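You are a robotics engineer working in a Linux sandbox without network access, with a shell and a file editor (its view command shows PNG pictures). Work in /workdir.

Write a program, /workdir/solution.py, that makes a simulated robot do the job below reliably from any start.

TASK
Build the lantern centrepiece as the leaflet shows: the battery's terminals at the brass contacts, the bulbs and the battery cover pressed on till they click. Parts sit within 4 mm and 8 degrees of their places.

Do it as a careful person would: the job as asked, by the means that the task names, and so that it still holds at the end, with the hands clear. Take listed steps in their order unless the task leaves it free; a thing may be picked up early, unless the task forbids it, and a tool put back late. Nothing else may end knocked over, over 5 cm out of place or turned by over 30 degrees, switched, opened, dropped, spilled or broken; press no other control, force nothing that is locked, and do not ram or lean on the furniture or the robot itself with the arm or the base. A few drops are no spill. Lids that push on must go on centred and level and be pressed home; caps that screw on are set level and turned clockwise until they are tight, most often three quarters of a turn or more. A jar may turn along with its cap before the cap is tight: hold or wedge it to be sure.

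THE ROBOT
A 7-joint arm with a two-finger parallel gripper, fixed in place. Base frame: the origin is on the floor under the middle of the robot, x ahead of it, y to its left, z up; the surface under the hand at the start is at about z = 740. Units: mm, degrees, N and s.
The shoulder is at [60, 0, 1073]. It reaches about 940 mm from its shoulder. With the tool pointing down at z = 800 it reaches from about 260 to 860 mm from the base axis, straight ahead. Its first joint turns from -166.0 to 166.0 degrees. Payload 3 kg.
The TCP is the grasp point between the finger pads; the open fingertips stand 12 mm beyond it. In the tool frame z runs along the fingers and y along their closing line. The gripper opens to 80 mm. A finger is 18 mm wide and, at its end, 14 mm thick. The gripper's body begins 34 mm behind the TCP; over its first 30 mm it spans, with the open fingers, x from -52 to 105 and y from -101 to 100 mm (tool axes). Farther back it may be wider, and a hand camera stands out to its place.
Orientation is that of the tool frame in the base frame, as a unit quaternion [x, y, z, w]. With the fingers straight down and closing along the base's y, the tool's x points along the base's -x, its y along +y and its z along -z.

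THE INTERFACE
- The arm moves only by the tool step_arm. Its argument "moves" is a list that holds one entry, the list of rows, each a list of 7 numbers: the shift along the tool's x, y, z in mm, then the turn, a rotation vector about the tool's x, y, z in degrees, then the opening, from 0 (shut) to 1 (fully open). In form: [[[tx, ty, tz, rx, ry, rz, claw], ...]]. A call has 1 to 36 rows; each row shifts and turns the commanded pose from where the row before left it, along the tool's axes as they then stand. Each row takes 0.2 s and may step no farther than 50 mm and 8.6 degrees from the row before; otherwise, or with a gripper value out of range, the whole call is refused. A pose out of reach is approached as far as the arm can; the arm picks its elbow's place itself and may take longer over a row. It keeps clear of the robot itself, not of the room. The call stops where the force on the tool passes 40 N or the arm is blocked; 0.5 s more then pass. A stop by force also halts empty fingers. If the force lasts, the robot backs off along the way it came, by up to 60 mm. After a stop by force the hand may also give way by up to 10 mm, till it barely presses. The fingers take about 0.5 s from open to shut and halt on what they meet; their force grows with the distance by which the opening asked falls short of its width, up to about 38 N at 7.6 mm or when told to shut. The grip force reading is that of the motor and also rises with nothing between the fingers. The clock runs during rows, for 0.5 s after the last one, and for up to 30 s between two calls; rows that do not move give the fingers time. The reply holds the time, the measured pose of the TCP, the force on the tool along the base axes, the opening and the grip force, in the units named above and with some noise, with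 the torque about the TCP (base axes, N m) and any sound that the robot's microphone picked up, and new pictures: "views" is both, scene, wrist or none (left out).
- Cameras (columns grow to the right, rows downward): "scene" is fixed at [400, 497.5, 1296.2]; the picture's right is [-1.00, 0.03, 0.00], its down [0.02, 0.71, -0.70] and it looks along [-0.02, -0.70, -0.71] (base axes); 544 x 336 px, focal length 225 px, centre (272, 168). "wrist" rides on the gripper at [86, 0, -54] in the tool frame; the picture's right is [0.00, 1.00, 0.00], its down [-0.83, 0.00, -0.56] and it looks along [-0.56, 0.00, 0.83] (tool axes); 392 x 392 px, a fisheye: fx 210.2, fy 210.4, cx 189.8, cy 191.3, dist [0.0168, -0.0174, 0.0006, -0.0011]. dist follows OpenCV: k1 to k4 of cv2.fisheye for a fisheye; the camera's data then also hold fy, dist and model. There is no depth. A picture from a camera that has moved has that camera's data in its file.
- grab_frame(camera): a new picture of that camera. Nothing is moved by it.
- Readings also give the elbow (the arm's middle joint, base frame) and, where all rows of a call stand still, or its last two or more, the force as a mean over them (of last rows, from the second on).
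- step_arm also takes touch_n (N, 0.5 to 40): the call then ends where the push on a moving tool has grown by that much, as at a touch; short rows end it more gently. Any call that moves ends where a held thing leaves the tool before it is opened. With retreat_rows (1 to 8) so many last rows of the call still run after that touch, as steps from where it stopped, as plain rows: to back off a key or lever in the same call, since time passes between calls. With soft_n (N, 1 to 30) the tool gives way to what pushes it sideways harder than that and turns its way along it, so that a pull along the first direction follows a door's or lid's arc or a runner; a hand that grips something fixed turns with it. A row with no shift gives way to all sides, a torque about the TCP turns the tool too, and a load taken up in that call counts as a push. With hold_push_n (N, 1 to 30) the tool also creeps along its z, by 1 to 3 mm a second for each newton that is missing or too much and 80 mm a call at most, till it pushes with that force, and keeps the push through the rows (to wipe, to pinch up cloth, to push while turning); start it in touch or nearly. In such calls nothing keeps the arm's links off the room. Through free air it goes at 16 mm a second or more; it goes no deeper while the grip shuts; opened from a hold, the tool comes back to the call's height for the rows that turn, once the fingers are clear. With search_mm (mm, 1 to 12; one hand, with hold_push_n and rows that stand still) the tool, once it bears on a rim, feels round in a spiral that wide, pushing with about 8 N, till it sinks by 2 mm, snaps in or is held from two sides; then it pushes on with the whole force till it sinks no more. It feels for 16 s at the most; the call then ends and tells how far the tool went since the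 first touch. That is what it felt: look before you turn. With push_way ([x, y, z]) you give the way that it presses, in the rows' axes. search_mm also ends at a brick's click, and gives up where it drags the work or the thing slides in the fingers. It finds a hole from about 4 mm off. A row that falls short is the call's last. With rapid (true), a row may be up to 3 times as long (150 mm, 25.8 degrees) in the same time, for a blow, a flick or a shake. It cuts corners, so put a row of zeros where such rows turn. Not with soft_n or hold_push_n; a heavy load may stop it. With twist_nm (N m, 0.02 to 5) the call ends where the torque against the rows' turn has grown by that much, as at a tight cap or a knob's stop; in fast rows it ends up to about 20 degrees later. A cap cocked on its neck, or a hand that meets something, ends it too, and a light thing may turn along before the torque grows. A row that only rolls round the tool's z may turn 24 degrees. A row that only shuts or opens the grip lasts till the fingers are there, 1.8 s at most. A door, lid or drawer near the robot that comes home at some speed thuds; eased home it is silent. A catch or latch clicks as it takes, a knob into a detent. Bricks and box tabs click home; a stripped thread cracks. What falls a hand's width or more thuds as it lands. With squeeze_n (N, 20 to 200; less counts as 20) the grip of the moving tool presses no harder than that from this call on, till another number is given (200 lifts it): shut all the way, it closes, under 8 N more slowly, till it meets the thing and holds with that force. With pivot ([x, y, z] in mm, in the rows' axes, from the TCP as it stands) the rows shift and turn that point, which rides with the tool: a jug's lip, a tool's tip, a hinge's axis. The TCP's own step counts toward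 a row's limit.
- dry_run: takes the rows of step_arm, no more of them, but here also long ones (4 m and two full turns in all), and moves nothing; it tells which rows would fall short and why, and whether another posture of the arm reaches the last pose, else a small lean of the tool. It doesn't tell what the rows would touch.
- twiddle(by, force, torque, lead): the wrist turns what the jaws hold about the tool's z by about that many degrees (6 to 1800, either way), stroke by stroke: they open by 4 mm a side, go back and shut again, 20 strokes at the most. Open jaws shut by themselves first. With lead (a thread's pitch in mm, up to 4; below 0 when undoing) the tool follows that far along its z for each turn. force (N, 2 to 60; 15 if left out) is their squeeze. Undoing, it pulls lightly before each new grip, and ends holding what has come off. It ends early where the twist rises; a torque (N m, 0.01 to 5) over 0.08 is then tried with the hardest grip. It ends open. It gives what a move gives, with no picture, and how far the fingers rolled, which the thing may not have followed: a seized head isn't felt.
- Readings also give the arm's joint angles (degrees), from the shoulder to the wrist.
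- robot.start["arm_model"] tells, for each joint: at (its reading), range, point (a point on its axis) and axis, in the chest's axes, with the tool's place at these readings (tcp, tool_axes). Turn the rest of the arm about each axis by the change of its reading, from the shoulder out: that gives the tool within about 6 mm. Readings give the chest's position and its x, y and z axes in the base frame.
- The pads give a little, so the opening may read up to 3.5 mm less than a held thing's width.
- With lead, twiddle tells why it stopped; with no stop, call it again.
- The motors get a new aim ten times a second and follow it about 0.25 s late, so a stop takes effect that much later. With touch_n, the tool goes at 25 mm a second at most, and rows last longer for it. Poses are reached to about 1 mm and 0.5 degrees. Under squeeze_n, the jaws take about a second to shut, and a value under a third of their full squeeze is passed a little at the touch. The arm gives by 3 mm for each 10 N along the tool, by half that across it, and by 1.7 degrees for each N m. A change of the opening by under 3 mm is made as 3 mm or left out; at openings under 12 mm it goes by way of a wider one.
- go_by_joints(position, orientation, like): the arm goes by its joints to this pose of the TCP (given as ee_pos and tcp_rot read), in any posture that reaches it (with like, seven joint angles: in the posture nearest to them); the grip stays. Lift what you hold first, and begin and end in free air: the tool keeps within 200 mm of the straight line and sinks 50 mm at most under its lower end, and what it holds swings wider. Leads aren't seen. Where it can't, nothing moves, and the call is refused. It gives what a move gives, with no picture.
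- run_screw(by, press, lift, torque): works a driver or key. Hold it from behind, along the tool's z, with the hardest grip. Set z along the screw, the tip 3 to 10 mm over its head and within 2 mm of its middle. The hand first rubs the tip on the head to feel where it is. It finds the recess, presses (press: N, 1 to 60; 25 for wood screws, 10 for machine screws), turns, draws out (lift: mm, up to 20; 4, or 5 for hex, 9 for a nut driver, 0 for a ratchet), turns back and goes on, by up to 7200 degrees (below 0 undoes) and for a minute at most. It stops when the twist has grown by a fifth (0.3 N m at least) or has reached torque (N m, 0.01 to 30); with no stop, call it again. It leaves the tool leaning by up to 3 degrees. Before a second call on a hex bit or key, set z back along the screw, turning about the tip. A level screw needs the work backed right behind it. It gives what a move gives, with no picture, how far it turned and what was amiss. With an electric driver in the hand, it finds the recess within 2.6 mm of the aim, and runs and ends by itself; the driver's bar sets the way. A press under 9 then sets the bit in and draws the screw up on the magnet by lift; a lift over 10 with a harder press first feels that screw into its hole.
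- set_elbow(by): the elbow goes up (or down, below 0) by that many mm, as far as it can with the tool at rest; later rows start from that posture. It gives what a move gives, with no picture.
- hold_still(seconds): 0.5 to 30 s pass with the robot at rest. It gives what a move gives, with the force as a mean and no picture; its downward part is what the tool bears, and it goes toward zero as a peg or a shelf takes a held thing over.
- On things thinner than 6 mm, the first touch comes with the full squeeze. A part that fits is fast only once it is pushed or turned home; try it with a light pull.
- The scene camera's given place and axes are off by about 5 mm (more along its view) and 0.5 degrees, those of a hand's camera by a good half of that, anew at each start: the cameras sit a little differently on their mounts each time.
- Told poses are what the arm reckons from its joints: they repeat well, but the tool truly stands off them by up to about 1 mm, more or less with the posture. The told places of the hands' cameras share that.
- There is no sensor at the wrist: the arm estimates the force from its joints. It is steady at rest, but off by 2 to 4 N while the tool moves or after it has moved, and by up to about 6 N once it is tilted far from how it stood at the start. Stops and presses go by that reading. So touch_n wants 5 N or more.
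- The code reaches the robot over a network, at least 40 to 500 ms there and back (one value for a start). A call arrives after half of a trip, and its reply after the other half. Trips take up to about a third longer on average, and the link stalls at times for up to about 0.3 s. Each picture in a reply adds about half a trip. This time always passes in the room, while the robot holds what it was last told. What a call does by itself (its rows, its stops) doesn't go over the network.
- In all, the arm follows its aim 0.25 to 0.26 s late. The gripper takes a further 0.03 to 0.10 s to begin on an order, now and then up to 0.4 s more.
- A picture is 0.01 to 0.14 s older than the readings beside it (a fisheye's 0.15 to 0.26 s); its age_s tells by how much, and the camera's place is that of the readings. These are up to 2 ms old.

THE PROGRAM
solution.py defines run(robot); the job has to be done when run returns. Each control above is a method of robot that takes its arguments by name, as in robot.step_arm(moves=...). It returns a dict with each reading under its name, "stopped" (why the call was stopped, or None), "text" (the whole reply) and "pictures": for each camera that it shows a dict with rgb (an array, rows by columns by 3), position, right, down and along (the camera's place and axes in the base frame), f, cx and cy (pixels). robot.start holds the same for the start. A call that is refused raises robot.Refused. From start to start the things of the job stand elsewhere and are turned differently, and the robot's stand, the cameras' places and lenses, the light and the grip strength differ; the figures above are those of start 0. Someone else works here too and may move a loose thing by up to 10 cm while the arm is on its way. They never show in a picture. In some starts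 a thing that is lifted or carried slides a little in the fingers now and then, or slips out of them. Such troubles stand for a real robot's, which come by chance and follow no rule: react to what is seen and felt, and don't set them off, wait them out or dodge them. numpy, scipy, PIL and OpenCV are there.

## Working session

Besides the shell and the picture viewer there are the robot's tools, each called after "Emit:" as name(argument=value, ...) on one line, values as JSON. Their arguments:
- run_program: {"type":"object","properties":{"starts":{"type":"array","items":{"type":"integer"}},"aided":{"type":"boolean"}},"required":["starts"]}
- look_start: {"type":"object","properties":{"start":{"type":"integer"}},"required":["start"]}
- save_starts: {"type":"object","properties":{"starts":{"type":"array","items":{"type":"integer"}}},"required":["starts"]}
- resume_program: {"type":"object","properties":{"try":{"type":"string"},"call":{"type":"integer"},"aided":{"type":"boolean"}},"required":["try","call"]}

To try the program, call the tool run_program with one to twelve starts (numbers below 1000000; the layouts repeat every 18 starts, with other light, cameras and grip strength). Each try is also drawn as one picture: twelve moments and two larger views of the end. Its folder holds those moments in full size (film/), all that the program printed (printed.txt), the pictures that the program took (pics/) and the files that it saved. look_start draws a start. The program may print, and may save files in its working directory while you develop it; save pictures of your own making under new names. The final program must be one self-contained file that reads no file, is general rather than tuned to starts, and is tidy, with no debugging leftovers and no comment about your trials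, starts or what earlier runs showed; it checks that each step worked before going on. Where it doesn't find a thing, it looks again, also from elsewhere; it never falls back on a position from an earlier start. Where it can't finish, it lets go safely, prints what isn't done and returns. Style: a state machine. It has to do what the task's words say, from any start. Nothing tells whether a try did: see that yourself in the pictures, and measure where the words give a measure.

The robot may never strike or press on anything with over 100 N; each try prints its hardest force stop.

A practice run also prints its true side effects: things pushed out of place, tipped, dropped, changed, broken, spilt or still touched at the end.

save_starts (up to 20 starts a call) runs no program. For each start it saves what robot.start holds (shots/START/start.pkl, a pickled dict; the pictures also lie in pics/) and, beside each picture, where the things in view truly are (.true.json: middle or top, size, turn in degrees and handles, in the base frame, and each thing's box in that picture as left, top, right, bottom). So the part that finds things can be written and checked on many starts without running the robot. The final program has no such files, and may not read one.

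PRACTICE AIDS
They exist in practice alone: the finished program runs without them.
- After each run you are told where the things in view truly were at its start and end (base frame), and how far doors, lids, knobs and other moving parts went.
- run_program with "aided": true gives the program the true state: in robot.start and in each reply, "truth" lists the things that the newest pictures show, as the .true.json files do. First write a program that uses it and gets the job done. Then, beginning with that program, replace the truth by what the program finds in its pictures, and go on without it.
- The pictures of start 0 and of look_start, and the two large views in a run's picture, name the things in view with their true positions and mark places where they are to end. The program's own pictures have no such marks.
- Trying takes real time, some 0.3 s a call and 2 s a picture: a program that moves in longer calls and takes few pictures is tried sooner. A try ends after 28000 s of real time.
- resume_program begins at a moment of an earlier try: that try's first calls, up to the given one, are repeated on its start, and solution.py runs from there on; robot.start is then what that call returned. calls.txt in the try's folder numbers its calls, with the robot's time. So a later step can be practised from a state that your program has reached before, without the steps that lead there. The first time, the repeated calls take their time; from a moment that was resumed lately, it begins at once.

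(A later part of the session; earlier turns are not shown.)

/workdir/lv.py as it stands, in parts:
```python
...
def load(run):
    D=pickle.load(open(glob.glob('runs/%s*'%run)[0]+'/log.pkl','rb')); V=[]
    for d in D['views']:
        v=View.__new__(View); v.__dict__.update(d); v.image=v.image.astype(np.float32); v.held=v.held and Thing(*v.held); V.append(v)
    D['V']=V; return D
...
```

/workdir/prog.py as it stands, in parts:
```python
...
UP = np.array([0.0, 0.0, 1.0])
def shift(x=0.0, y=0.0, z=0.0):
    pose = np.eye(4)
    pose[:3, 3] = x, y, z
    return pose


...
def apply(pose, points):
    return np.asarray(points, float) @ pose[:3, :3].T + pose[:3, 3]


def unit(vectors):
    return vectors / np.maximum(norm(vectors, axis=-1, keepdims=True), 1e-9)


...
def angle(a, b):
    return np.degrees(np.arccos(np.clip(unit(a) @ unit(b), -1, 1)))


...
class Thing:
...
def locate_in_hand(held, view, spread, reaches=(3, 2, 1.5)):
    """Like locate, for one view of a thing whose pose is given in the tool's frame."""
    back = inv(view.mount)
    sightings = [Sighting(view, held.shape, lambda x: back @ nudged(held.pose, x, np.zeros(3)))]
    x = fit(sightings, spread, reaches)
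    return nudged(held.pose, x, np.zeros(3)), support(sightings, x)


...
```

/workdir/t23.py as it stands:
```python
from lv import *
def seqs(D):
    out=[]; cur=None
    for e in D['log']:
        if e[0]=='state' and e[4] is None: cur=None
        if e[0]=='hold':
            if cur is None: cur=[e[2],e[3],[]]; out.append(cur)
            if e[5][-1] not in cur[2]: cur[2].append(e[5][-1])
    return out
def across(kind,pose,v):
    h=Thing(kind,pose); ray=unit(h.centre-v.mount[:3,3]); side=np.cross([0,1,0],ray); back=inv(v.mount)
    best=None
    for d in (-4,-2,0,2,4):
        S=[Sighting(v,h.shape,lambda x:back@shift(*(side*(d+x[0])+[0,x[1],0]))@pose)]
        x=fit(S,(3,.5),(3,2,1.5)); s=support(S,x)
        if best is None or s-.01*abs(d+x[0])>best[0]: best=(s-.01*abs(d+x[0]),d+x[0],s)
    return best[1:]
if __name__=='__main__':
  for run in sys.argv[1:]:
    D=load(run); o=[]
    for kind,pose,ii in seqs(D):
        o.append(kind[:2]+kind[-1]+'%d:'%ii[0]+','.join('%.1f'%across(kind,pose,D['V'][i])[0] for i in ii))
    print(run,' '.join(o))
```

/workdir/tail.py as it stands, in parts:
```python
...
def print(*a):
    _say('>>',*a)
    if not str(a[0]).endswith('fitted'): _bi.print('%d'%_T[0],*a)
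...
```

Emit:
run_program(starts=[53,43,44,45], aided=true)

```text
start 53: the program ran to its end; ended at 1120 s after 837 calls; force stops 0; side effects: none; picture: runs/013_start53/film.png
truly, at the start (base frame, mm): oak centrepiece foot middle [589.0, 122.0, 754.0], turned -87.0 degrees; short stem middle [797.0, 381.0, 769.0], turned -136.0 degrees; small white lantern middle [653.0, -200.0, 763.0], turned 108.0 degrees; medium stem middle [446.0, 451.0, 781.0], turned -100.0 degrees; small yellow lantern middle [355.0, -9.0, 763.0], turned 39.0 degrees; long stem middle [537.0, 483.0, 794.0], turned 105.0 degrees; small red lantern middle [720.0, -18.0, 763.0], turned 41.0 degrees; medium stem middle [854.0, 431.0, 781.0], turned 154.0 degrees; small yellow lantern middle [744.0, -130.0, 763.0], turned 76.0 degrees; short stem middle [654.0, 373.0, 769.0], turned 42.0 degrees; small white lantern middle [529.0, -271.0, 763.0], turned -136.0 degrees; block battery middle [746.0, 165.0, 748.0], turned -51.0 degrees; lantern bulb middle [483.0, 373.0, 748.0], turned 70.0 degrees; lantern bulb middle [560.0, 333.0, 748.0], turned 102.0 degrees; lantern bulb middle [572.0, 416.0, 748.0], turned 40.0 degrees; lantern bulb middle [626.0, 481.0, 748.0], turned -5.0 degrees
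truly, at the end (base frame, mm): oak centrepiece foot middle [589.0, 122.0, 754.0], turned -87.0 degrees; short stem middle [627.0, -16.0, 777.0], turned -167.0 degrees; small white lantern middle [627.0, -16.0, 821.0], turned 158.0 degrees; medium stem middle [616.0, 193.0, 789.0], turned -127.0 degrees; small yellow lantern middle [623.0, 55.0, 846.0], turned 11.0 degrees; long stem middle [619.0, 124.0, 802.0], turned 79.0 degrees; small red lantern middle [620.0, 124.0, 871.0], turned -72.0 degrees; medium stem middle [623.0, 54.0, 789.0], turned -60.0 degrees; small yellow lantern middle [616.0, 194.0, 846.0], turned 113.0 degrees; small white lantern middle [612.0, 264.0, 821.0], turned -72.0 degrees; battery cover middle [566.0, 121.0, 776.0], turned 93.0 degrees; stem holder middle [720.0, 460.0, 750.0], turned -90.0 degrees; leaflet middle [916.0, 54.0, 873.0], turned -92.0 degrees
710 bulb put aside
819 bulb put aside
1119 The centrepiece is built.

start 43: the program ran to its end; ended at 1001 s after 804 calls; force stops 0; side effects: none; picture: runs/013_start43/film.png
truly, at the start (base frame, mm): oak centrepiece foot middle [570.0, 73.0, 754.0], turned 99.0 degrees; short stem middle [665.0, 502.0, 769.0], turned -10.0 degrees; small white lantern middle [782.0, -257.0, 763.0], turned -103.0 degrees; medium stem middle [661.0, 450.0, 781.0], turned -25.0 degrees; small yellow lantern middle [541.0, -187.0, 763.0], turned -22.0 degrees; long stem middle [476.0, 307.0, 794.0], turned -30.0 degrees; small red lantern middle [666.0, -169.0, 763.0], turned -157.0 degrees; medium stem middle [650.0, 300.0, 781.0], turned -151.0 degrees; small yellow lantern middle [825.0, -133.0, 763.0], turned -133.0 degrees; short stem middle [724.0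, 59.0, 769.0], turned 104.0 degrees; small white lantern middle [616.0, -328.0, 763.0], turned 31.0 degrees; block battery middle [720.0, -2.0, 748.0], turned 3.0 degrees; lantern bulb middle [571.0, 372.0, 748.0], turned -170.0 degrees; lantern bulb middle [646.0, 348.0, 748.0], turned 2.0 degrees; lantern bulb middle [567.0, 416.0, 748.0], turned 35.0 degrees; lantern bulb middle [714.0, 491.0, 748.0], turned -60.0 degrees
truly, at the end (base frame, mm): oak centrepiece foot middle [570.0, 73.0, 754.0], turned 99.0 degrees; small white lantern middle [519.0, 206.0, 821.0], turned -49.0 degrees; medium stem middle [530.0, 138.0, 789.0], turned -33.0 degrees; small yellow lantern middle [553.0, -1.0, 846.0], turned 17.0 degrees; long stem middle [540.0, 68.0, 802.0], turned -63.0 degrees; small red lantern middle [541.0, 68.0, 871.0], turned -103.0 degrees; medium stem middle [551.0, -1.0, 789.0], turned 173.0 degrees; small yellow lantern middle [530.0, 138.0, 846.0], turned -78.0 degrees; short stem middle [562.0, -70.0, 777.0], turned 99.0 degrees; small white lantern middle [562.0, -71.0, 821.0], turned 98.0 degrees; lantern bulb middle [530.0, 138.0, 838.0], turned 34.0 degrees; battery cover middle [593.0, 76.0, 776.0], turned 99.0 degrees; stem holder middle [770.0, 410.0, 750.0], turned -90.0 degrees
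422 bulb put aside
502 bulb put aside
549 pressing the bulb home
664 bulb put aside
748 bulb put aside
1000 The centrepiece is built.

start 44: the program ran to its end; ended at 1038 s after 858 calls; force stops 0; side effects: none; picture: runs/013_start44/film.png
truly, at the start (base frame, mm): oak centrepiece foot middle [531.0, 134.0, 754.0], turned 3.0 degrees; short stem middle [627.0, 384.0, 769.0], turned 35.0 degrees; small white lantern middle [628.0, -195.0, 763.0], turned 162.0 degrees; medium stem middle [565.0, 505.0, 781.0], turned -154.0 degrees; small yellow lantern middle [499.0, -47.0, 763.0], turned 137.0 degrees; long stem middle [853.0, 377.0, 794.0], turned -32.0 degrees; small red lantern middle [642.0, -40.0, 763.0], turned -163.0 degrees; medium stem middle [648.0, 558.0, 781.0], turned 123.0 degrees; small yellow lantern middle [758.0, -169.0, 763.0], turned -174.0 degrees; short stem middle [687.0, 377.0, 769.0], turned 83.0 degrees; small white lantern middle [484.0, -173.0, 763.0], turned -13.0 degrees; block battery middle [733.0, -11.0, 748.0], turned -74.0 degrees; lantern bulb middle [557.0, 311.0, 748.0], turned 111.0 degrees; lantern bulb middle [398.0, 321.0, 748.0], turned 12.0 degrees; lantern bulb middle [410.0, 550.0, 748.0], turned -109.0 degrees; lantern bulb middle [546.0, 437.0, 748.0], turned -35.0 degrees
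truly, at the end (base frame, mm): oak centrepiece foot middle [533.0, 133.0, 754.0], turned 3.0 degrees; small white lantern middle [393.0, 155.0, 821.0], turned 180.0 degrees; small yellow lantern middle [602.0, 167.0, 846.0], turned 140.0 degrees; long stem middle [532.0, 163.0, 802.0], turned 153.0 degrees; small red lantern middle [532.0, 164.0, 871.0], turned -161.0 degrees; medium stem middle [602.0, 167.0, 789.0], turned 110.0 degrees; small yellow lantern middle [461.0, 159.0, 846.0], turned -161.0 degrees; small white lantern middle [672.0, 172.0, 821.0], turned 19.0 degrees; lantern bulb middle [462.0, 159.0, 838.0], turned -99.0 degrees; lantern bulb middle [392.0, 155.0, 813.0], turned 108.0 degrees; battery cover middle [535.0, 110.0, 776.0], turned -177.0 degrees; stem holder middle [720.0, 460.0, 750.0], turned -90.0 degrees
204 the cover does not go in
217 cover put aside
534 the long stem does not go in
548 long stem put aside
1037 The centrepiece is built.

start 45: the program ran to its end; ended at 822 s after 705 calls; force stops 0; side effects: none; picture: runs/013_start45/film.png
truly, at the start (base frame, mm): oak centrepiece foot middle [467.0, 41.0, 754.0], turned -115.0 degrees; short stem middle [645.0, 99.0, 769.0], turned -17.0 degrees; small white lantern middle [715.0, -272.0, 763.0], turned 109.0 degrees; medium stem middle [770.0, 164.0, 781.0], turned -29.0 degrees; small yellow lantern middle [480.0, -207.0, 763.0], turned -51.0 degrees; long stem middle [642.0, 449.0, 794.0], turned -3.0 degrees; small red lantern middle [733.0, -149.0, 763.0], turned -167.0 degrees; medium stem middle [718.0, 544.0, 781.0], turned 51.0 degrees; small yellow lantern middle [863.0, -209.0, 763.0], turned 139.0 degrees; short stem middle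 [667.0, 284.0, 769.0], turned 23.0 degrees; small white lantern middle [716.0, -363.0, 763.0], turned -170.0 degrees; block battery middle [782.0, 23.0, 748.0], turned 178.0 degrees; lantern bulb middle [472.0, 325.0, 748.0], turned 107.0 degrees; lantern bulb middle [601.0, 395.0, 748.0], turned -3.0 degrees; lantern bulb middle [552.0, 530.0, 748.0], turned 108.0 degrees; lantern bulb middle [639.0, 354.0, 748.0], turned -143.0 degrees
truly, at the end (base frame, mm): oak centrepiece foot middle [467.0, 41.0, 754.0], turned -115.0 degrees; short stem middle [555.0, 154.0, 777.0], turned -8.0 degrees; small white lantern middle [555.0, 154.0, 821.0], turned 113.0 degrees; medium stem middle [525.0, 91.0, 789.0], turned -43.0 degrees; small yellow lantern middle [525.0, 91.0, 846.0], turned 10.0 degrees; long stem middle [495.0, 28.0, 802.0], turned -33.0 degrees; small red lantern middle [495.0, 28.0, 871.0], turned -148.0 degrees; medium stem middle [465.0, -36.0, 789.0], turned -166.0 degrees; small yellow lantern middle [465.0, -36.0, 846.0], turned -109.0 degrees; short stem middle [435.0, -99.0, 777.0], turned -46.0 degrees; small white lantern middle [435.0, -98.0, 821.0], turned -132.0 degrees; battery cover middle [447.0, 51.0, 776.0], turned 65.0 degrees
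140 the cover is not where it was seen
822 The centrepiece is built.
```

```bash
cd /workdir; export OMP_NUM_THREADS=1 OPENBLAS_NUM_THREADS=1; cat > t25.py <<'E'
from t23 import *
CEN={'battery':8.6,'cover':10,'bulb':14.5,'short stem':29,'medium stem':41.5,'long stem':54}
def tr(v,kind,pose):
    c=apply(v.tool@pose,[0,0,CEN.get(kind,23.5)])
    T=[t for t in v.truth or [] if NAME.get(t['name'],t['name'].replace('small ',''))==kind and norm(np.array(t['centre'])-c)<25]
    if not T: return None
    t=T[0]; return (np.array(t['centre'])-c)@v.tool[:3,:3], t['tilt']-angle((v.tool@pose)[:3,2],UP)
if __name__=='__main__':
  for run in sys.argv[1:]:
    D=load(run); print('==',run)
    for kind,pose,ii in seqs(D):
        o=[]; R=[tr(D['V'][i],kind,pose) for i in ii]; ok=[r for r in R if r]
        big=ok and (np.ptp([r[0] for r in ok],axis=0).max()>1.8 or max(abs(r[1]) for r in ok)>2.5)
        if not big: continue
        for i,r in zip(ii,R):
            v=D['V'][i]; o.append('%d t%d a%.1f '%(i,tilt_(v.tool) if 0 else angle(v.tool[:3,2],-UP)*np.sign(v.tool[2,0]),across(kind,pose,v)[0])+('(%.1f %.1f %.1f|%.0f)'%(*r[0],r[1]) if r else '-'))
        print(kind,' '.join(o))
E
python3 t25.py 013_start53 013_start43 013_start44 013_start45
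```

```text
== 013_start53
cover 45 t0 a0.0 (0.5 1.1 -0.3|-1) 46 t0 a0.0 (0.8 -0.2 -0.8|-1) 47 t0 a1.0 (0.5 0.6 5.2|-0) 48 t0 a1.0 (0.3 0.5 5.6|-0)
medium stem 73 t-52 a-0.3 (-1.4 -0.8 -0.2|-0) 74 t-52 a-0.3 (-0.8 -0.5 -0.4|-0) 75 t-52 a0.7 (0.8 0.4 -0.3|2) 76 t-51 a0.9 (1.3 -0.1 -1.1|2)
bulb 101 t39 a0.5 (1.1 -0.3 -0.1|0) 102 t39 a0.3 (0.7 0.3 0.5|0) 103 t-52 a0.8 (-0.9 0.5 0.2|1) 104 t-52 a0.7 (-0.6 -0.3 0.2|1)
== 013_start43
bulb 88 t-24 a-0.4 (-0.4 -0.2 -1.7|0) 89 t-25 a-0.4 (-0.6 -0.3 -1.6|-0) 90 t68 a1.0 (0.6 0.1 0.4|2) 91 t68 a0.9 (1.1 0.2 0.6|2)
== 013_start44
cover 29 t0 a-0.1 (1.2 0.1 -1.6|-0) 30 t0 a-0.1 (0.2 0.0 -1.5|-0) 31 t0 a-0.2 - 32 t0 a3.7 (0.1 0.5 2.8|-0) 33 t0 a3.2 -
long stem 71 t-31 a-0.9 (-0.8 1.1 -0.3|1) 72 t-31 a-3.0 (5.0 1.2 7.2|1) 73 t-31 a-1.2 (4.8 0.8 8.4|1) 74 t-31 a-1.3 (4.9 -0.1 8.8|1) 75 t-32 a-1.3 (6.0 0.5 8.4|2)
bulb 92 t39 a0.3 (1.6 0.4 0.2|0) 93 t39 a0.6 (1.0 0.2 0.2|0) 94 t-52 a1.0 (-0.6 0.2 0.7|1) 95 t-52 a0.9 (-0.4 -0.5 0.4|1)
bulb 106 t39 a0.9 (2.3 0.1 1.0|0) 107 t39 a1.3 (1.4 -0.1 1.0|0) 108 t-52 a1.2 (0.2 -0.0 0.9|1) 109 t-52 a1.0 (0.2 -0.2 1.0|1)
== 013_start45
bulb 76 t39 a0.1 (1.3 -0.5 -1.2|0) 77 t39 a0.0 (0.5 -0.2 -1.0|0) 78 t-52 a0.4 (-0.7 -0.4 -0.7|1) 79 t-53 a0.5 (-0.1 0.4 -0.2|1)
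bulb 83 t40 a-0.4 (1.3 0.5 -1.3|-0) 84 t40 a0.0 - 85 t-52 a0.3 (-1.2 -0.5 -0.7|1) 86 t-52 a0.3 (-0.6 0.1 -1.1|1)
bulb 90 t31 a-0.0 (0.3 0.6 -1.5|-0) 91 t31 a0.0 (0.9 0.5 -1.2|-0) 92 t-61 a0.3 (-1.0 -0.0 -0.3|1) 93 t-62 a0.3 (-0.4 0.0 -0.6|1)
bulb 97 t31 a0.1 (1.1 0.2 -1.3|-0) 98 t31 a0.0 (1.7 -0.2 -1.2|-0) 99 t-61 a0.4 (-0.2 -0.1 -0.8|-0) 100 t-61 a0.4 (-0.6 -0.2 -1.0|-0)
```

```bash
cd /workdir; export OMP_NUM_THREADS=1 OPENBLAS_NUM_THREADS=1; cat > t26.py <<'E'
from t23 import *
SP=(0.7,0.3,0.8,0.3,0.5,0.3)
def down(v): return unit(-v.tool[2,:3]*[1,0,1])
def one(run):
    D=load(run); out=[]
    for kind,pose,ii in seqs(D):
        V=[D['V'][i] for i in ii]; p0,s0=locate_in_hand(Thing(kind,pose),V[0],SP)
        for a,v in zip(V,V[1:]):
            ways=[down(v)] if angle(down(a),down(v))<15 else [down(a),unit(down(a)+down(v)),down(v)]
            p,s=locate_in_hand(Thing(kind,p0),v,SP)
            sc=[(locate_in_hand(Thing(kind,shift(*d*w)@p0),v,SP)[1],d,k) for k,w in enumerate(ways) for d in range(2,15,2)]
            b=max(sc); out.append((run,kind,v.idx,s0,s,b[0],b[1],b[2],len(ways),angle(down(v),-v.mount[:3,3])))
    return out
if __name__=='__main__':
    from multiprocessing import Pool
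    runs=['013_start53','013_start43','013_start44','013_start45','012_start53','012_start40','012_start42','011_start2','011_start3','011_start5','011_start4']
    R=sum(Pool(2).map(one,runs,1),[]); pickle.dump(R,open('v/slides.pkl','wb')); print(len(R))
    for r in R:
        if r[5]-r[4]>.07: print('%s %s %d ref %.2f now %.2f best %.2f d %d way %d/%d ray %.0f'%r)
E
python3 t26.py
```

```text
472
013_start53 cover 47 ref 0.76 now 0.24 best 0.69 d 6 way 0/1 ray 57
013_start53 cover 48 ref 0.76 now 0.26 best 0.61 d 6 way 0/1 ray 57
013_start53 medium stem 75 ref 0.76 now 0.69 best 0.76 d 2 way 0/1 ray 109
013_start53 bulb 96 ref 0.73 now 0.63 best 0.72 d 4 way 0/3 ray 110
013_start53 bulb 103 ref 0.64 now 0.58 best 0.76 d 4 way 0/3 ray 109
013_start53 bulb 115 ref 0.64 now 0.63 best 0.70 d 2 way 0/3 ray 110
013_start53 bulb 121 ref 0.49 now 0.08 best 0.26 d 6 way 0/1 ray 15
013_start53 bulb 122 ref 0.49 now 0.07 best 0.24 d 10 way 0/1 ray 14
013_start53 bulb 127 ref 0.70 now 0.61 best 0.71 d 4 way 0/3 ray 101
013_start53 yellow lantern 155 ref 0.76 now 0.76 best 0.83 d 2 way 0/1 ray 34
013_start43 bulb 90 ref 0.67 now 0.51 best 0.62 d 2 way 0/3 ray 9
013_start43 bulb 122 ref 0.72 now 0.69 best 0.79 d 2 way 0/3 ray 113
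013_start44 cover 31 ref 0.76 now 0.27 best 0.59 d 4 way 0/1 ray 60
013_start44 cover 32 ref 0.76 now 0.23 best 0.49 d 4 way 0/1 ray 60
013_start44 cover 33 ref 0.76 now 0.29 best 0.87 d 4 way 0/1 ray 60
013_start44 long stem 72 ref 0.68 now 0.42 best 0.57 d 10 way 0/1 ray 91
013_start44 long stem 73 ref 0.68 now 0.60 best 0.75 d 10 way 0/1 ray 92
013_start44 long stem 74 ref 0.68 now 0.62 best 0.75 d 10 way 0/1 ray 92
013_start44 long stem 75 ref 0.68 now 0.53 best 0.67 d 12 way 0/1 ray 92
013_start44 bulb 94 ref 0.64 now 0.62 best 0.74 d 4 way 0/3 ray 113
013_start44 bulb 101 ref 0.60 now 0.68 best 0.80 d 4 way 0/3 ray 113
013_start44 bulb 108 ref 0.69 now 0.63 best 0.76 d 4 way 0/3 ray 113
013_start45 bulb 78 ref 0.53 now 0.63 best 0.70 d 2 way 0/3 ray 111
013_start45 bulb 85 ref 0.66 now 0.67 best 0.78 d 4 way 0/3 ray 111
013_start45 bulb 92 ref 0.68 now 0.72 best 0.83 d 2 way 0/3 ray 120
013_start45 bulb 99 ref 0.66 now 0.60 best 0.77 d 4 way 0/3 ray 120
012_start53 medium stem 69 ref 0.86 now 0.70 best 0.77 d 2 way 0/1 ray 9
012_start53 bulb 81 ref 0.68 now 0.37 best 0.72 d 4 way 1/3 ray 11
012_start53 bulb 82 ref 0.68 now 0.22 best 0.42 d 8 way 0/1 ray 23
012_start53 bulb 83 ref 0.68 now 0.29 best 0.40 d 2 way 0/1 ray 23
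012_start42 white lantern 128 ref 0.44 now 0.21 best 0.37 d 4 way 0/1 ray 81
012_start42 white lantern 129 ref 0.44 now 0.19 best 0.37 d 4 way 0/1 ray 83
012_start42 white lantern 130 ref 0.44 now 0.17 best 0.38 d 12 way 0/1 ray 83
011_start2 bulb 86 ref 0.39 now 0.52 best 0.62 d 4 way 1/3 ray 8
011_start2 bulb 92 ref 0.51 now 0.34 best 0.68 d 2 way 0/3 ray 29
011_start2 white lantern 98 ref 0.40 now 0.36 best 0.43 d 2 way 0/1 ray 62
011_start4 short stem 75 ref 0.69 now 0.64 best 0.71 d 2 way 0/1 ray 12
011_start4 short stem 83 ref 0.95 now 0.64 best 0.93 d 4 way 2/3 ray 5
011_start4 short stem 84 ref 0.95 now 0.60 best 0.91 d 4 way 0/1 ray 5
```

```bash
cd /workdir && wc -l src/*.py && cat src/g_job.py
```

```text
  231 src/a_geom.py
  221 src/b_view.py
  273 src/c_find.py
  121 src/d_arm.py
  215 src/e_plan.py
  271 src/f_map.py
  455 src/g_job.py
 1787 total
# ---------------------------------------------------------------- the job

class State(Enum):
    SURVEY = auto()
    CALIBRATE = auto()
    CHOOSE = auto()
    SEARCH = auto()
    APPROACH = auto()
    GRASP = auto()
    CARRY = auto()
    INSERT = auto()
    CHECK = auto()
    PRESS = auto()
    PUT_ASIDE = auto()
    RECOVER = auto()
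    INSPECT = auto()
    GIVE_UP = auto()
    DONE = auto()


class Builder:
    """The state machine; each state is a method that returns the next state."""

    def __init__(self, robot):
        self.arm, self.kinematics, self.bench = Arm(robot), Kinematics(robot.start), Bench()
        self.planner = Planner(self.kinematics, self.bench)
        self.mount, self.views = MOUNT, []
        self.slot = self.plan = self.stance = None
        self.as_grasped, self.held_width = None, 0.0
        self.suspect_spot, self.doubted = None, set()
        self.surveys = self.searches = self.troubles = 0

    def run(self):
        state = State.SURVEY
        while state is not State.DONE:
            try:
                state = getattr(self, state.name.lower())()
            except Trouble as trouble:
                print(f"{state.name.lower()}: {trouble}")
                self.troubles += 1
                state = State.RECOVER if self.troubles < 25 else State.GIVE_UP
        undone = [f"{slot.kind} not fitted" if not slot.part else f"no click from a {slot.kind}"
                  for slot in self.bench.slots if not slot.part or slot.needs_click and not slot.clicked]
        print("Not done: " + ", ".join(undone) if undone else "The centrepiece is built.")

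    # ---- moving

    def check_hold(self):
        held = self.bench.held
        if held and self.arm.gap < self.held_width - max(4, 0.15 * self.held_width):
            self.bench.held = None
            raise Trouble(f"the {held.kind} is no longer between the fingers")

    def feel(self, goal, pace, **options):
        """A straight move that may end at a touch; tells whether it went all the way."""
        free = self.arm.slide(goal, pace, **options)
        self.check_hold()
        return free

    def slide(self, goal, pace=25, **options):
        """A straight move through free air."""
        for _ in range(2):
            if not self.feel(goal, pace, **options):
                raise Trouble(f"the hand was stopped: {self.arm.stopped}")
            if norm(goal[:3, 3] - self.arm.pose[:3, 3]) < 4:
                return
        raise Trouble("the hand fell short of its aim")

    def rise(self, by, pace=25):
        self.slide(shift(z=by) @ self.arm.pose, pace)

    def travel(self, stance, above=0.0):
        """Takes the hand over everything to a point above the stance."""
        goal = replace(stance, tool=shift(z=above) @ stance.tool)
        first, swing, last = self.planner.space().route(
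            self.arm.pose, self.arm.joints, goal, self.arm.gap, self.bench.held)
        if norm(first[:3, 3] - self.arm.pose[:3, 3]) > 5:
            self.slide(first, 35)
        stops = np.linspace(swing[0], swing[-1], int(abs(swing[-1] - swing[0])[:6].max() // 40) + 2)
        for start, end in zip(stops, stops[1:]):
            tools = self.kinematics.forward(np.linspace(start, end, 5)[1:])[0]
            if not self.arm.swing(tools[-1], end):
                for tool in tools:
                    self.slide(tool)
            self.check_hold()
            if self.arm.stopped:
                raise Trouble(f"the arm was stopped: {self.arm.stopped}")
        if norm(last[:3, 3] - goal.tool[:3, 3]) > 1:
            self.slide(goal.tool, 30)

    def push(self, limit):
        """Pushes straight down until there is a click or the force is reached, then takes the load off."""
        clicks = self.arm.clicks
        for _ in range(16):
            if self.arm.clicks > clicks or self.arm.force[2] > limit:
                break
            self.arm.sink(1.2)
            if self.arm.stopped:
                break
        for _ in range(4):
            if self.arm.force[2] > 5:
                self.arm.sink(-0.28 * (self.arm.force[2] - 2))
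        self.check_hold()

    def let_go(self):
        self.bench.held = None
        self.arm.jaws(open_gap(self.held_width))

    # ---- looking

    def look(self):
        picture = self.arm.picture()
        self.check_hold()
        return View(picture, self.arm.gap, self.mount, self.bench.held)

    def views_from(self, tools):
        views = []
        for stance in filter(None, self.planner.space().stances(tools, 61, (), rise=0) if tools else ()):
            self.travel(stance)
            views.append(self.look())
        return views

    def lookout(self, bearing, radius, height, tilt):
        return self.kinematics.around_shoulder(bearing, radius, self.bench.table + height) @ hand(0, tilt)

    def views_around(self, spot):
        """Pictures of a spot and its surroundings from three places, other ones for each search."""
        bearing, radius = self.kinematics.polar(spot)
        radius = np.clip(radius - 20 - 50 * (self.searches % 2), 360, 690)
        aside = np.degrees((85 + 35 * (self.searches % 3)) / radius)
        return self.views_from([self.lookout(bearing + side * aside, radius + out, 235, 10 if radius < 600 else 0)
                                for side, out in ((-1, 0), (0, -45), (1, 0))])

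    def sweep(self):
        """Pictures of the whole table: an inner ring, then an outer one wherever the table reaches that far."""
        offset, nearer = (0, 0.5, -0.3)[self.surveys % 3], 35 * (self.surveys % 2)
        self.surveys += 1
        views = self.views_from([self.lookout(25 * (k + offset), 470 - nearer, 260, 10) for k in range(-3, 4)])
        if self.bench.white is None:
            self.bench.white = table_colour(views)
        inner = [self.bench.overview(view) for view in views]
        bearings = [bearing for bearing in 15 * (np.arange(6, -7, -1) + offset) if any(
            overview.shows_table_at(self.kinematics.around_shoulder(bearing, radius, 0)[:3, 3])
            for overview in inner for radius in (620, 690))]
        return views + self.views_from([self.lookout(bearing, 690 - nearer, 290, 0) for bearing in bearings])

    def doubt(self, thing):
        print(f"the {thing.kind} is not where it was seen")
        self.suspect_spot = thing.centre
        self.doubted.add(thing)
        return State.SEARCH

    def moved_neighbour(self, overview, spot):
        """A loose thing near the spot that the picture should show but does not, or None."""
        for thing in self.bench.loose:
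            near = thing not in self.doubted and norm(thing.centre - spot) < 220
            if near and overview.sees(thing, self.bench.things(thing)):
                if self.bench.found_again(thing, overview) is None:
                    return thing
        return None

    def settle(self, part, pose):
        """Takes over a newly measured place on the table; a standing round part keeps its old turn."""
        if part.kind not in ("battery", "cover") and part.pose[2, 2] > 0.8:
            pose = shift(*(pose - part.pose)[:3, 3]) @ part.pose
        part.pose = slid(part.pose, pose)

    def measure_hold(self, view):
        """Finds how the held part sits in the fingers; tells whether it has slid there."""
        kind, slipped = self.bench.held.kind, False
        pose, share = locate_in_hand(Thing(kind, self.as_grasped), view, (0.7, 0.3, 0.8, 0.3, 0.5, 0.3))
        if share < 0:
            other_pose, other_share = search_in_hand(Thing(kind, self.as_grasped), view)
            if other_share > share + 0.18:
                print(f"the {kind} has slid in the fingers")
                self.as_grasped, pose, slipped = other_pose, other_pose, True
        self.bench.held, view.held = Thing(kind, pose), Thing(kind, view.tool @ pose)
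        return slipped

    # ---- states

    def survey(self):
        """Looks over the table for the leaflet and the foot."""
        bench = self.bench
        if self.surveys > 2:
            return State.GIVE_UP
        self.arm.jaws(80)
        self.views = self.sweep()
        overviews = [bench.overview(view) for view in self.views]
        bench.leaflet = bench.leaflet or find_leaflet(overviews)
        bench.foot = next(iter(find_things(overviews, bench.things(bench.foot), ["foot"])), None)
        return State.CALIBRATE if bench.foot else State.SURVEY

    def calibrate(self):
        """Looks at the foot from all sides to learn how the camera sits, then maps the parts."""
        bench = self.bench
        bearing, _ = self.kinematics.polar(bench.foot.centre)
        views = self.views_from([
            shift(*bench.foot.centre[:2], bench.table + height) @ turn(z=bearing + yaw) @ shift(out) @ hand(0, tilt)
            for yaw, tilt, out, height in ((-90, 20, 10, 170), (0, 0, 50, 180), (80, 20, 10, 170), (170, 0, 50, 180))])
        if len(views) < 2:
            return State.SURVEY
        mount, pose, share = calibrate(bench.foot, views)
        if share < 0.5:
            return State.SURVEY
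        self.mount, bench.foot.pose, bench.table = mount, pose, pose[2, 3]
        for view in views + self.views:
            view.mount = mount
        bench.take_stock(views + self.views)
        if bench.unaccounted():
            bench.take_stock(self.views + self.sweep())
        return State.CHOOSE

    def choose(self):
        """Takes up the next step of the leaflet."""
        self.slot = next((slot for slot in self.bench.slots if not slot.part), None)
        if not self.slot:
            return State.INSPECT
        parts = [thing for thing in self.bench.loose if thing.kind == self.slot.kind]
        self.slot.tries += 1
        if self.slot.tries > 10:
            return State.GIVE_UP
        self.plan = self.planner.plan(self.slot, parts) if parts else None
        return State.APPROACH if self.plan else State.SEARCH

    def search(self):
        """Looks again: around the spot where something has changed, and over the whole table if need be."""
        self.searches += 1
        if self.searches > 25:
            return State.GIVE_UP
        views = []
        if self.suspect_spot is not None:
            views, self.suspect_spot = self.views_around(self.suspect_spot), None
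            self.bench.take_stock(views)
        if not views or self.bench.unaccounted() - Counter(["holder"]):
            self.bench.take_stock(views + self.sweep())
        if self.bench.held:
            return State.PUT_ASIDE if self.plan.aside else State.CARRY
        return State.CHOOSE

    def approach(self):
        """Goes over the part and makes sure that it and its neighbours are still where they were."""
        bench, part, grip = self.bench, self.plan.part, self.plan.grip
        self.stance = self.plan.stance
        if self.arm.gap < 60:
            self.arm.jaws(70)
        self.travel(self.stance, GATE)
        high = bench.overview(self.look())
        pose = bench.found_again(part, high, 0.25 if part in self.doubted else 0.45)
        moved = part if pose is None else self.moved_neighbour(high, part.centre)
        if not moved:
            self.settle(part, pose)
            self.arm.opening = open_gap(grip.width) / 80
            self.slide(shift(z=38) @ grip.on(part))
            pose, shares = locate(part, [high.view, self.look()], (2, 2, 0.5, 0, 0, 4), bench.things(part))
            if shares[1] > max(0.2, 0.45 * shares[0]):
                self.settle(part, pose)
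                return State.GRASP
            self.rise(GATE - 38)
        if moved in (None, part):
            self.planner.shunned.append(self.stance.tool)
        return self.doubt(moved or part)

    def grasp(self):
        """Closes the fingers on the part and lifts it."""
        part, grip = self.plan.part, self.plan.grip
        goal = grip.on(part)
        self.slide(shift(z=4) @ goal, 5, touch_n=9)
        if not self.feel(goal, 2, touch_n=9):
            self.arm.sink(-1)
        self.arm.jaws(0, squeeze_n=20)
        if part.kind not in LANTERNS:
            self.arm.jaws(0, squeeze_n=200)
        if abs(self.arm.gap - grip.width) > 3.5:
            raise Trouble(f"the fingers did not close on the {part.kind}")
        along = (inv(self.arm.pose) @ goal)[:3, 3]
        self.as_grasped, self.held_width = shift(along[0], 0, along[2]) @ inv(grip.pose), self.arm.gap
        self.bench.held = Thing(part.kind, self.as_grasped)
        self.bench.loose.remove(part)
        self.doubted.clear()
        self.measure_hold(self.look())
        self.rise(15, 8)
        self.rise(GATE - 15)
        self.measure_hold(self.look())
        return State.PUT_ASIDE if self.plan.aside else State.CARRY

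    def carry(self):
        """Brings the part over its slot and looks whether anything has moved meanwhile."""
        bench = self.bench
        self.stance = self.planner.fitting_stance(self.slot, bench.held, self.held_width)
        if not self.stance:
            return State.PUT_ASIDE
        self.travel(self.stance, self.slot.entry + 45)
        self.views = [self.look()]
        if self.measure_hold(self.views[0]):
            return State.CARRY
        if not bench.follow_foot(self.views) and bench.foot not in self.doubted:
            return self.doubt(bench.foot)
        moved = self.moved_neighbour(bench.overview(self.views[0]), self.stance.tool[:3, 3])
        return self.doubt(moved) if moved else State.INSERT

    def aim(self):
        """The tool's pose, near the chosen stance, in which the held part sits in its slot."""
        target, held = self.bench.target(self.slot, self.views), self.bench.held
        if target is None:
            raise Trouble(f"the {self.slot.stem.kind} is not seen in its hole")
        spin = heading((inv(target) @ self.stance.tool @ held.pose)[:3, 0])
        return target @ turn(z=spin if self.slot.round else 180 * round(spin / 180)) @ inv(held.pose)

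    def insert(self):
        """Lowers the part into its slot, feeling around if it meets a rim, and presses it till it clicks."""
        slot = self.slot
        self.slide(shift(z=slot.entry + 12) @ self.aim(), 12)
        self.views.append(self.look())
        if self.measure_hold(self.views[-1]):
            self.rise(33)
            return State.CARRY
        if not self.bench.follow_foot(self.views[-1:]) and self.bench.foot not in self.doubted:
            self.rise(33)
            return self.doubt(self.bench.foot)
        goal = self.aim()
        stop = self.planner.release_height(goal)
        sideways = turn(z=heading(goal[:3, 1]))[:2, :2]
        for offset in [(0, 0), (0, 1.5), (0, -1.5), (1.3, 0), (-1.3, 0), (0, 3), (0, -3),
                       *product((1.5, -1.5), (1.8, -1.8))]:
            if self.try_to_seat(shift(*sideways @ offset) @ goal, stop):
                self.let_go()
                slot.part = Thing(slot.kind, self.bench.seat(slot))
                self.rise(40, 10)
                return State.CHECK
        print(f"the {slot.kind} does not go in")
        self.planner.shunned.append(self.stance.tool)
        self.rise(slot.entry + 45)
        return State.PUT_ASIDE

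    def try_to_seat(self, goal, stop):
        """Goes straight down toward the goal, to `stop` mm over it at most; tells whether the part is in."""
        slot, clicks = self.slot, self.arm.clicks
        for height in (5, 2.5, 1.5):
            self.feel(shift(z=slot.entry + height) @ goal, 4)
        for _ in range(2):
            self.feel(shift(z=stop or -4) @ goal, 1.5, touch_n=12 if slot.kind in HEAD_TOP else 7)
            short = self.arm.pose[2, 3] - goal[2, 3] - stop
            if slot.needs_click or not 2.5 < short < slot.entry - stop - 3:
                break
        if slot.needs_click and short < 5 and self.arm.clicks == clicks:
            self.push(28)
        slot.clicked, slot.presses = self.arm.clicks > clicks, 0
        if slot.kind == "cover":
            return slot.clicked
        return short < max(0.4 * (slot.entry - stop), 5 * slot.needs_click)

    def check(self):
        """Looks whether the part sits right down in its slot."""
        bench, slot = self.bench, self.slot
        view = self.look()
        self.rise(45)
        bench.follow_foot([view])
        proud = bench.standing_proud(slot, [view])
        if proud is None:
            proud = bench.standing_proud(slot, self.views_around(bench.seat(slot)[:3, 3]))
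        if proud is None:
            part, slot.part = slot.part, None
            return self.doubt(part)
        if (proud > 3.5 or slot.needs_click and not slot.clicked) and slot.presses < 3:
            return State.PRESS
        print(f"{slot.kind} fitted")
        return State.CHOOSE

    def press(self):
        """Presses the part home with the closed fingertips."""
        slot, clicks = self.slot, self.arm.clicks
        print(f"pressing the {slot.kind} home")
        slot.presses += 1
        self.stance = self.planner.pressing_stance(slot)
        if not self.stance:
            return State.CHOOSE
        self.arm.jaws(0)
        self.travel(self.stance, 60)
        self.slide(shift(z=14) @ self.stance.tool)
        self.feel(shift(z=-4) @ self.stance.tool, 1.5, touch_n=7)
        if self.arm.clicks == clicks:
            self.push(24 + 4 * slot.presses if slot.needs_click else 10)
        slot.clicked |= self.arm.clicks > clicks
        self.rise(30, 10)
        self.arm.jaws(60)
        return State.CHECK

    def put_aside(self):
        """Sets the held part down on a free spot, from where it can be taken better."""
        bench = self.bench
        self.plan.aside = True
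        self.stance = self.planner.parking_stance(self.slot, self.held_width)
        if not self.stance:
            return State.GIVE_UP
        self.travel(self.stance, GATE - 25)
        view = self.look()
        if self.measure_hold(view):
            return State.PUT_ASIDE
        moved = self.moved_neighbour(bench.overview(view), self.stance.tool[:3, 3])
        if moved:
            return self.doubt(moved)
        part = Thing(bench.held.kind, self.stance.tool @ bench.held.pose)
        self.slide(shift(z=14) @ self.stance.tool)
        self.feel(shift(z=-3) @ self.stance.tool, 1, touch_n=6)
        self.let_go()
        bench.loose.append(part)
        self.rise(40, 10)
        self.rise(GATE - 40)
        print(f"{part.kind} put aside")
        return State.CHOOSE

    def get_clear(self):
        if not self.bench.held:
            self.arm.jaws(max(self.arm.gap, open_gap(self.plan.grip.width) if self.plan else 80))
        self.arm.slide(shift(z=max(self.bench.table + 190 - self.arm.pose[2, 3], 20)) @ self.arm.pose, 15)

    def recover(self):
        """Gets the hand clear after a mishap, so as to look at what has changed."""
        self.suspect_spot = self.arm.pose[:3, 3]
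        if self.stance:
            self.planner.shunned.append(self.stance.tool)
        self.get_clear()
        return State.SEARCH if self.slot else State.SURVEY

    def inspect(self):
        """A last look at the lanterns and the cover, with the hand clear."""
        bench = self.bench
        self.arm.jaws(80)
        views = self.views_around(bench.foot.centre)
        bench.follow_foot(views)
        for slot in bench.slots:
            if slot.kind in LANTERNS + ("cover",) and slot.tries < 4:
                in_sight = [view for view in views if edges_in_sight(slot.part, view, bench.things(slot.part)) > 25]
                if in_sight and bench.standing_proud(slot, in_sight) is None:
                    part, slot.part = slot.part, None
                    return self.doubt(part)
        return State.DONE

    def give_up(self):
        """Sets down whatever is still held and takes the hand away."""
        if self.bench.held:
            try:
                self.put_aside()
            except Trouble as trouble:
                print(f"give_up: {trouble}")
        if self.bench.held:
            self.arm.slide(shift(z=self.bench.table - self.arm.pose[2, 3]) @ self.arm.pose, 4, touch_n=6)
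            self.let_go()
        self.get_clear()
        return State.DONE


def run(robot):
    Builder(robot).run()
```

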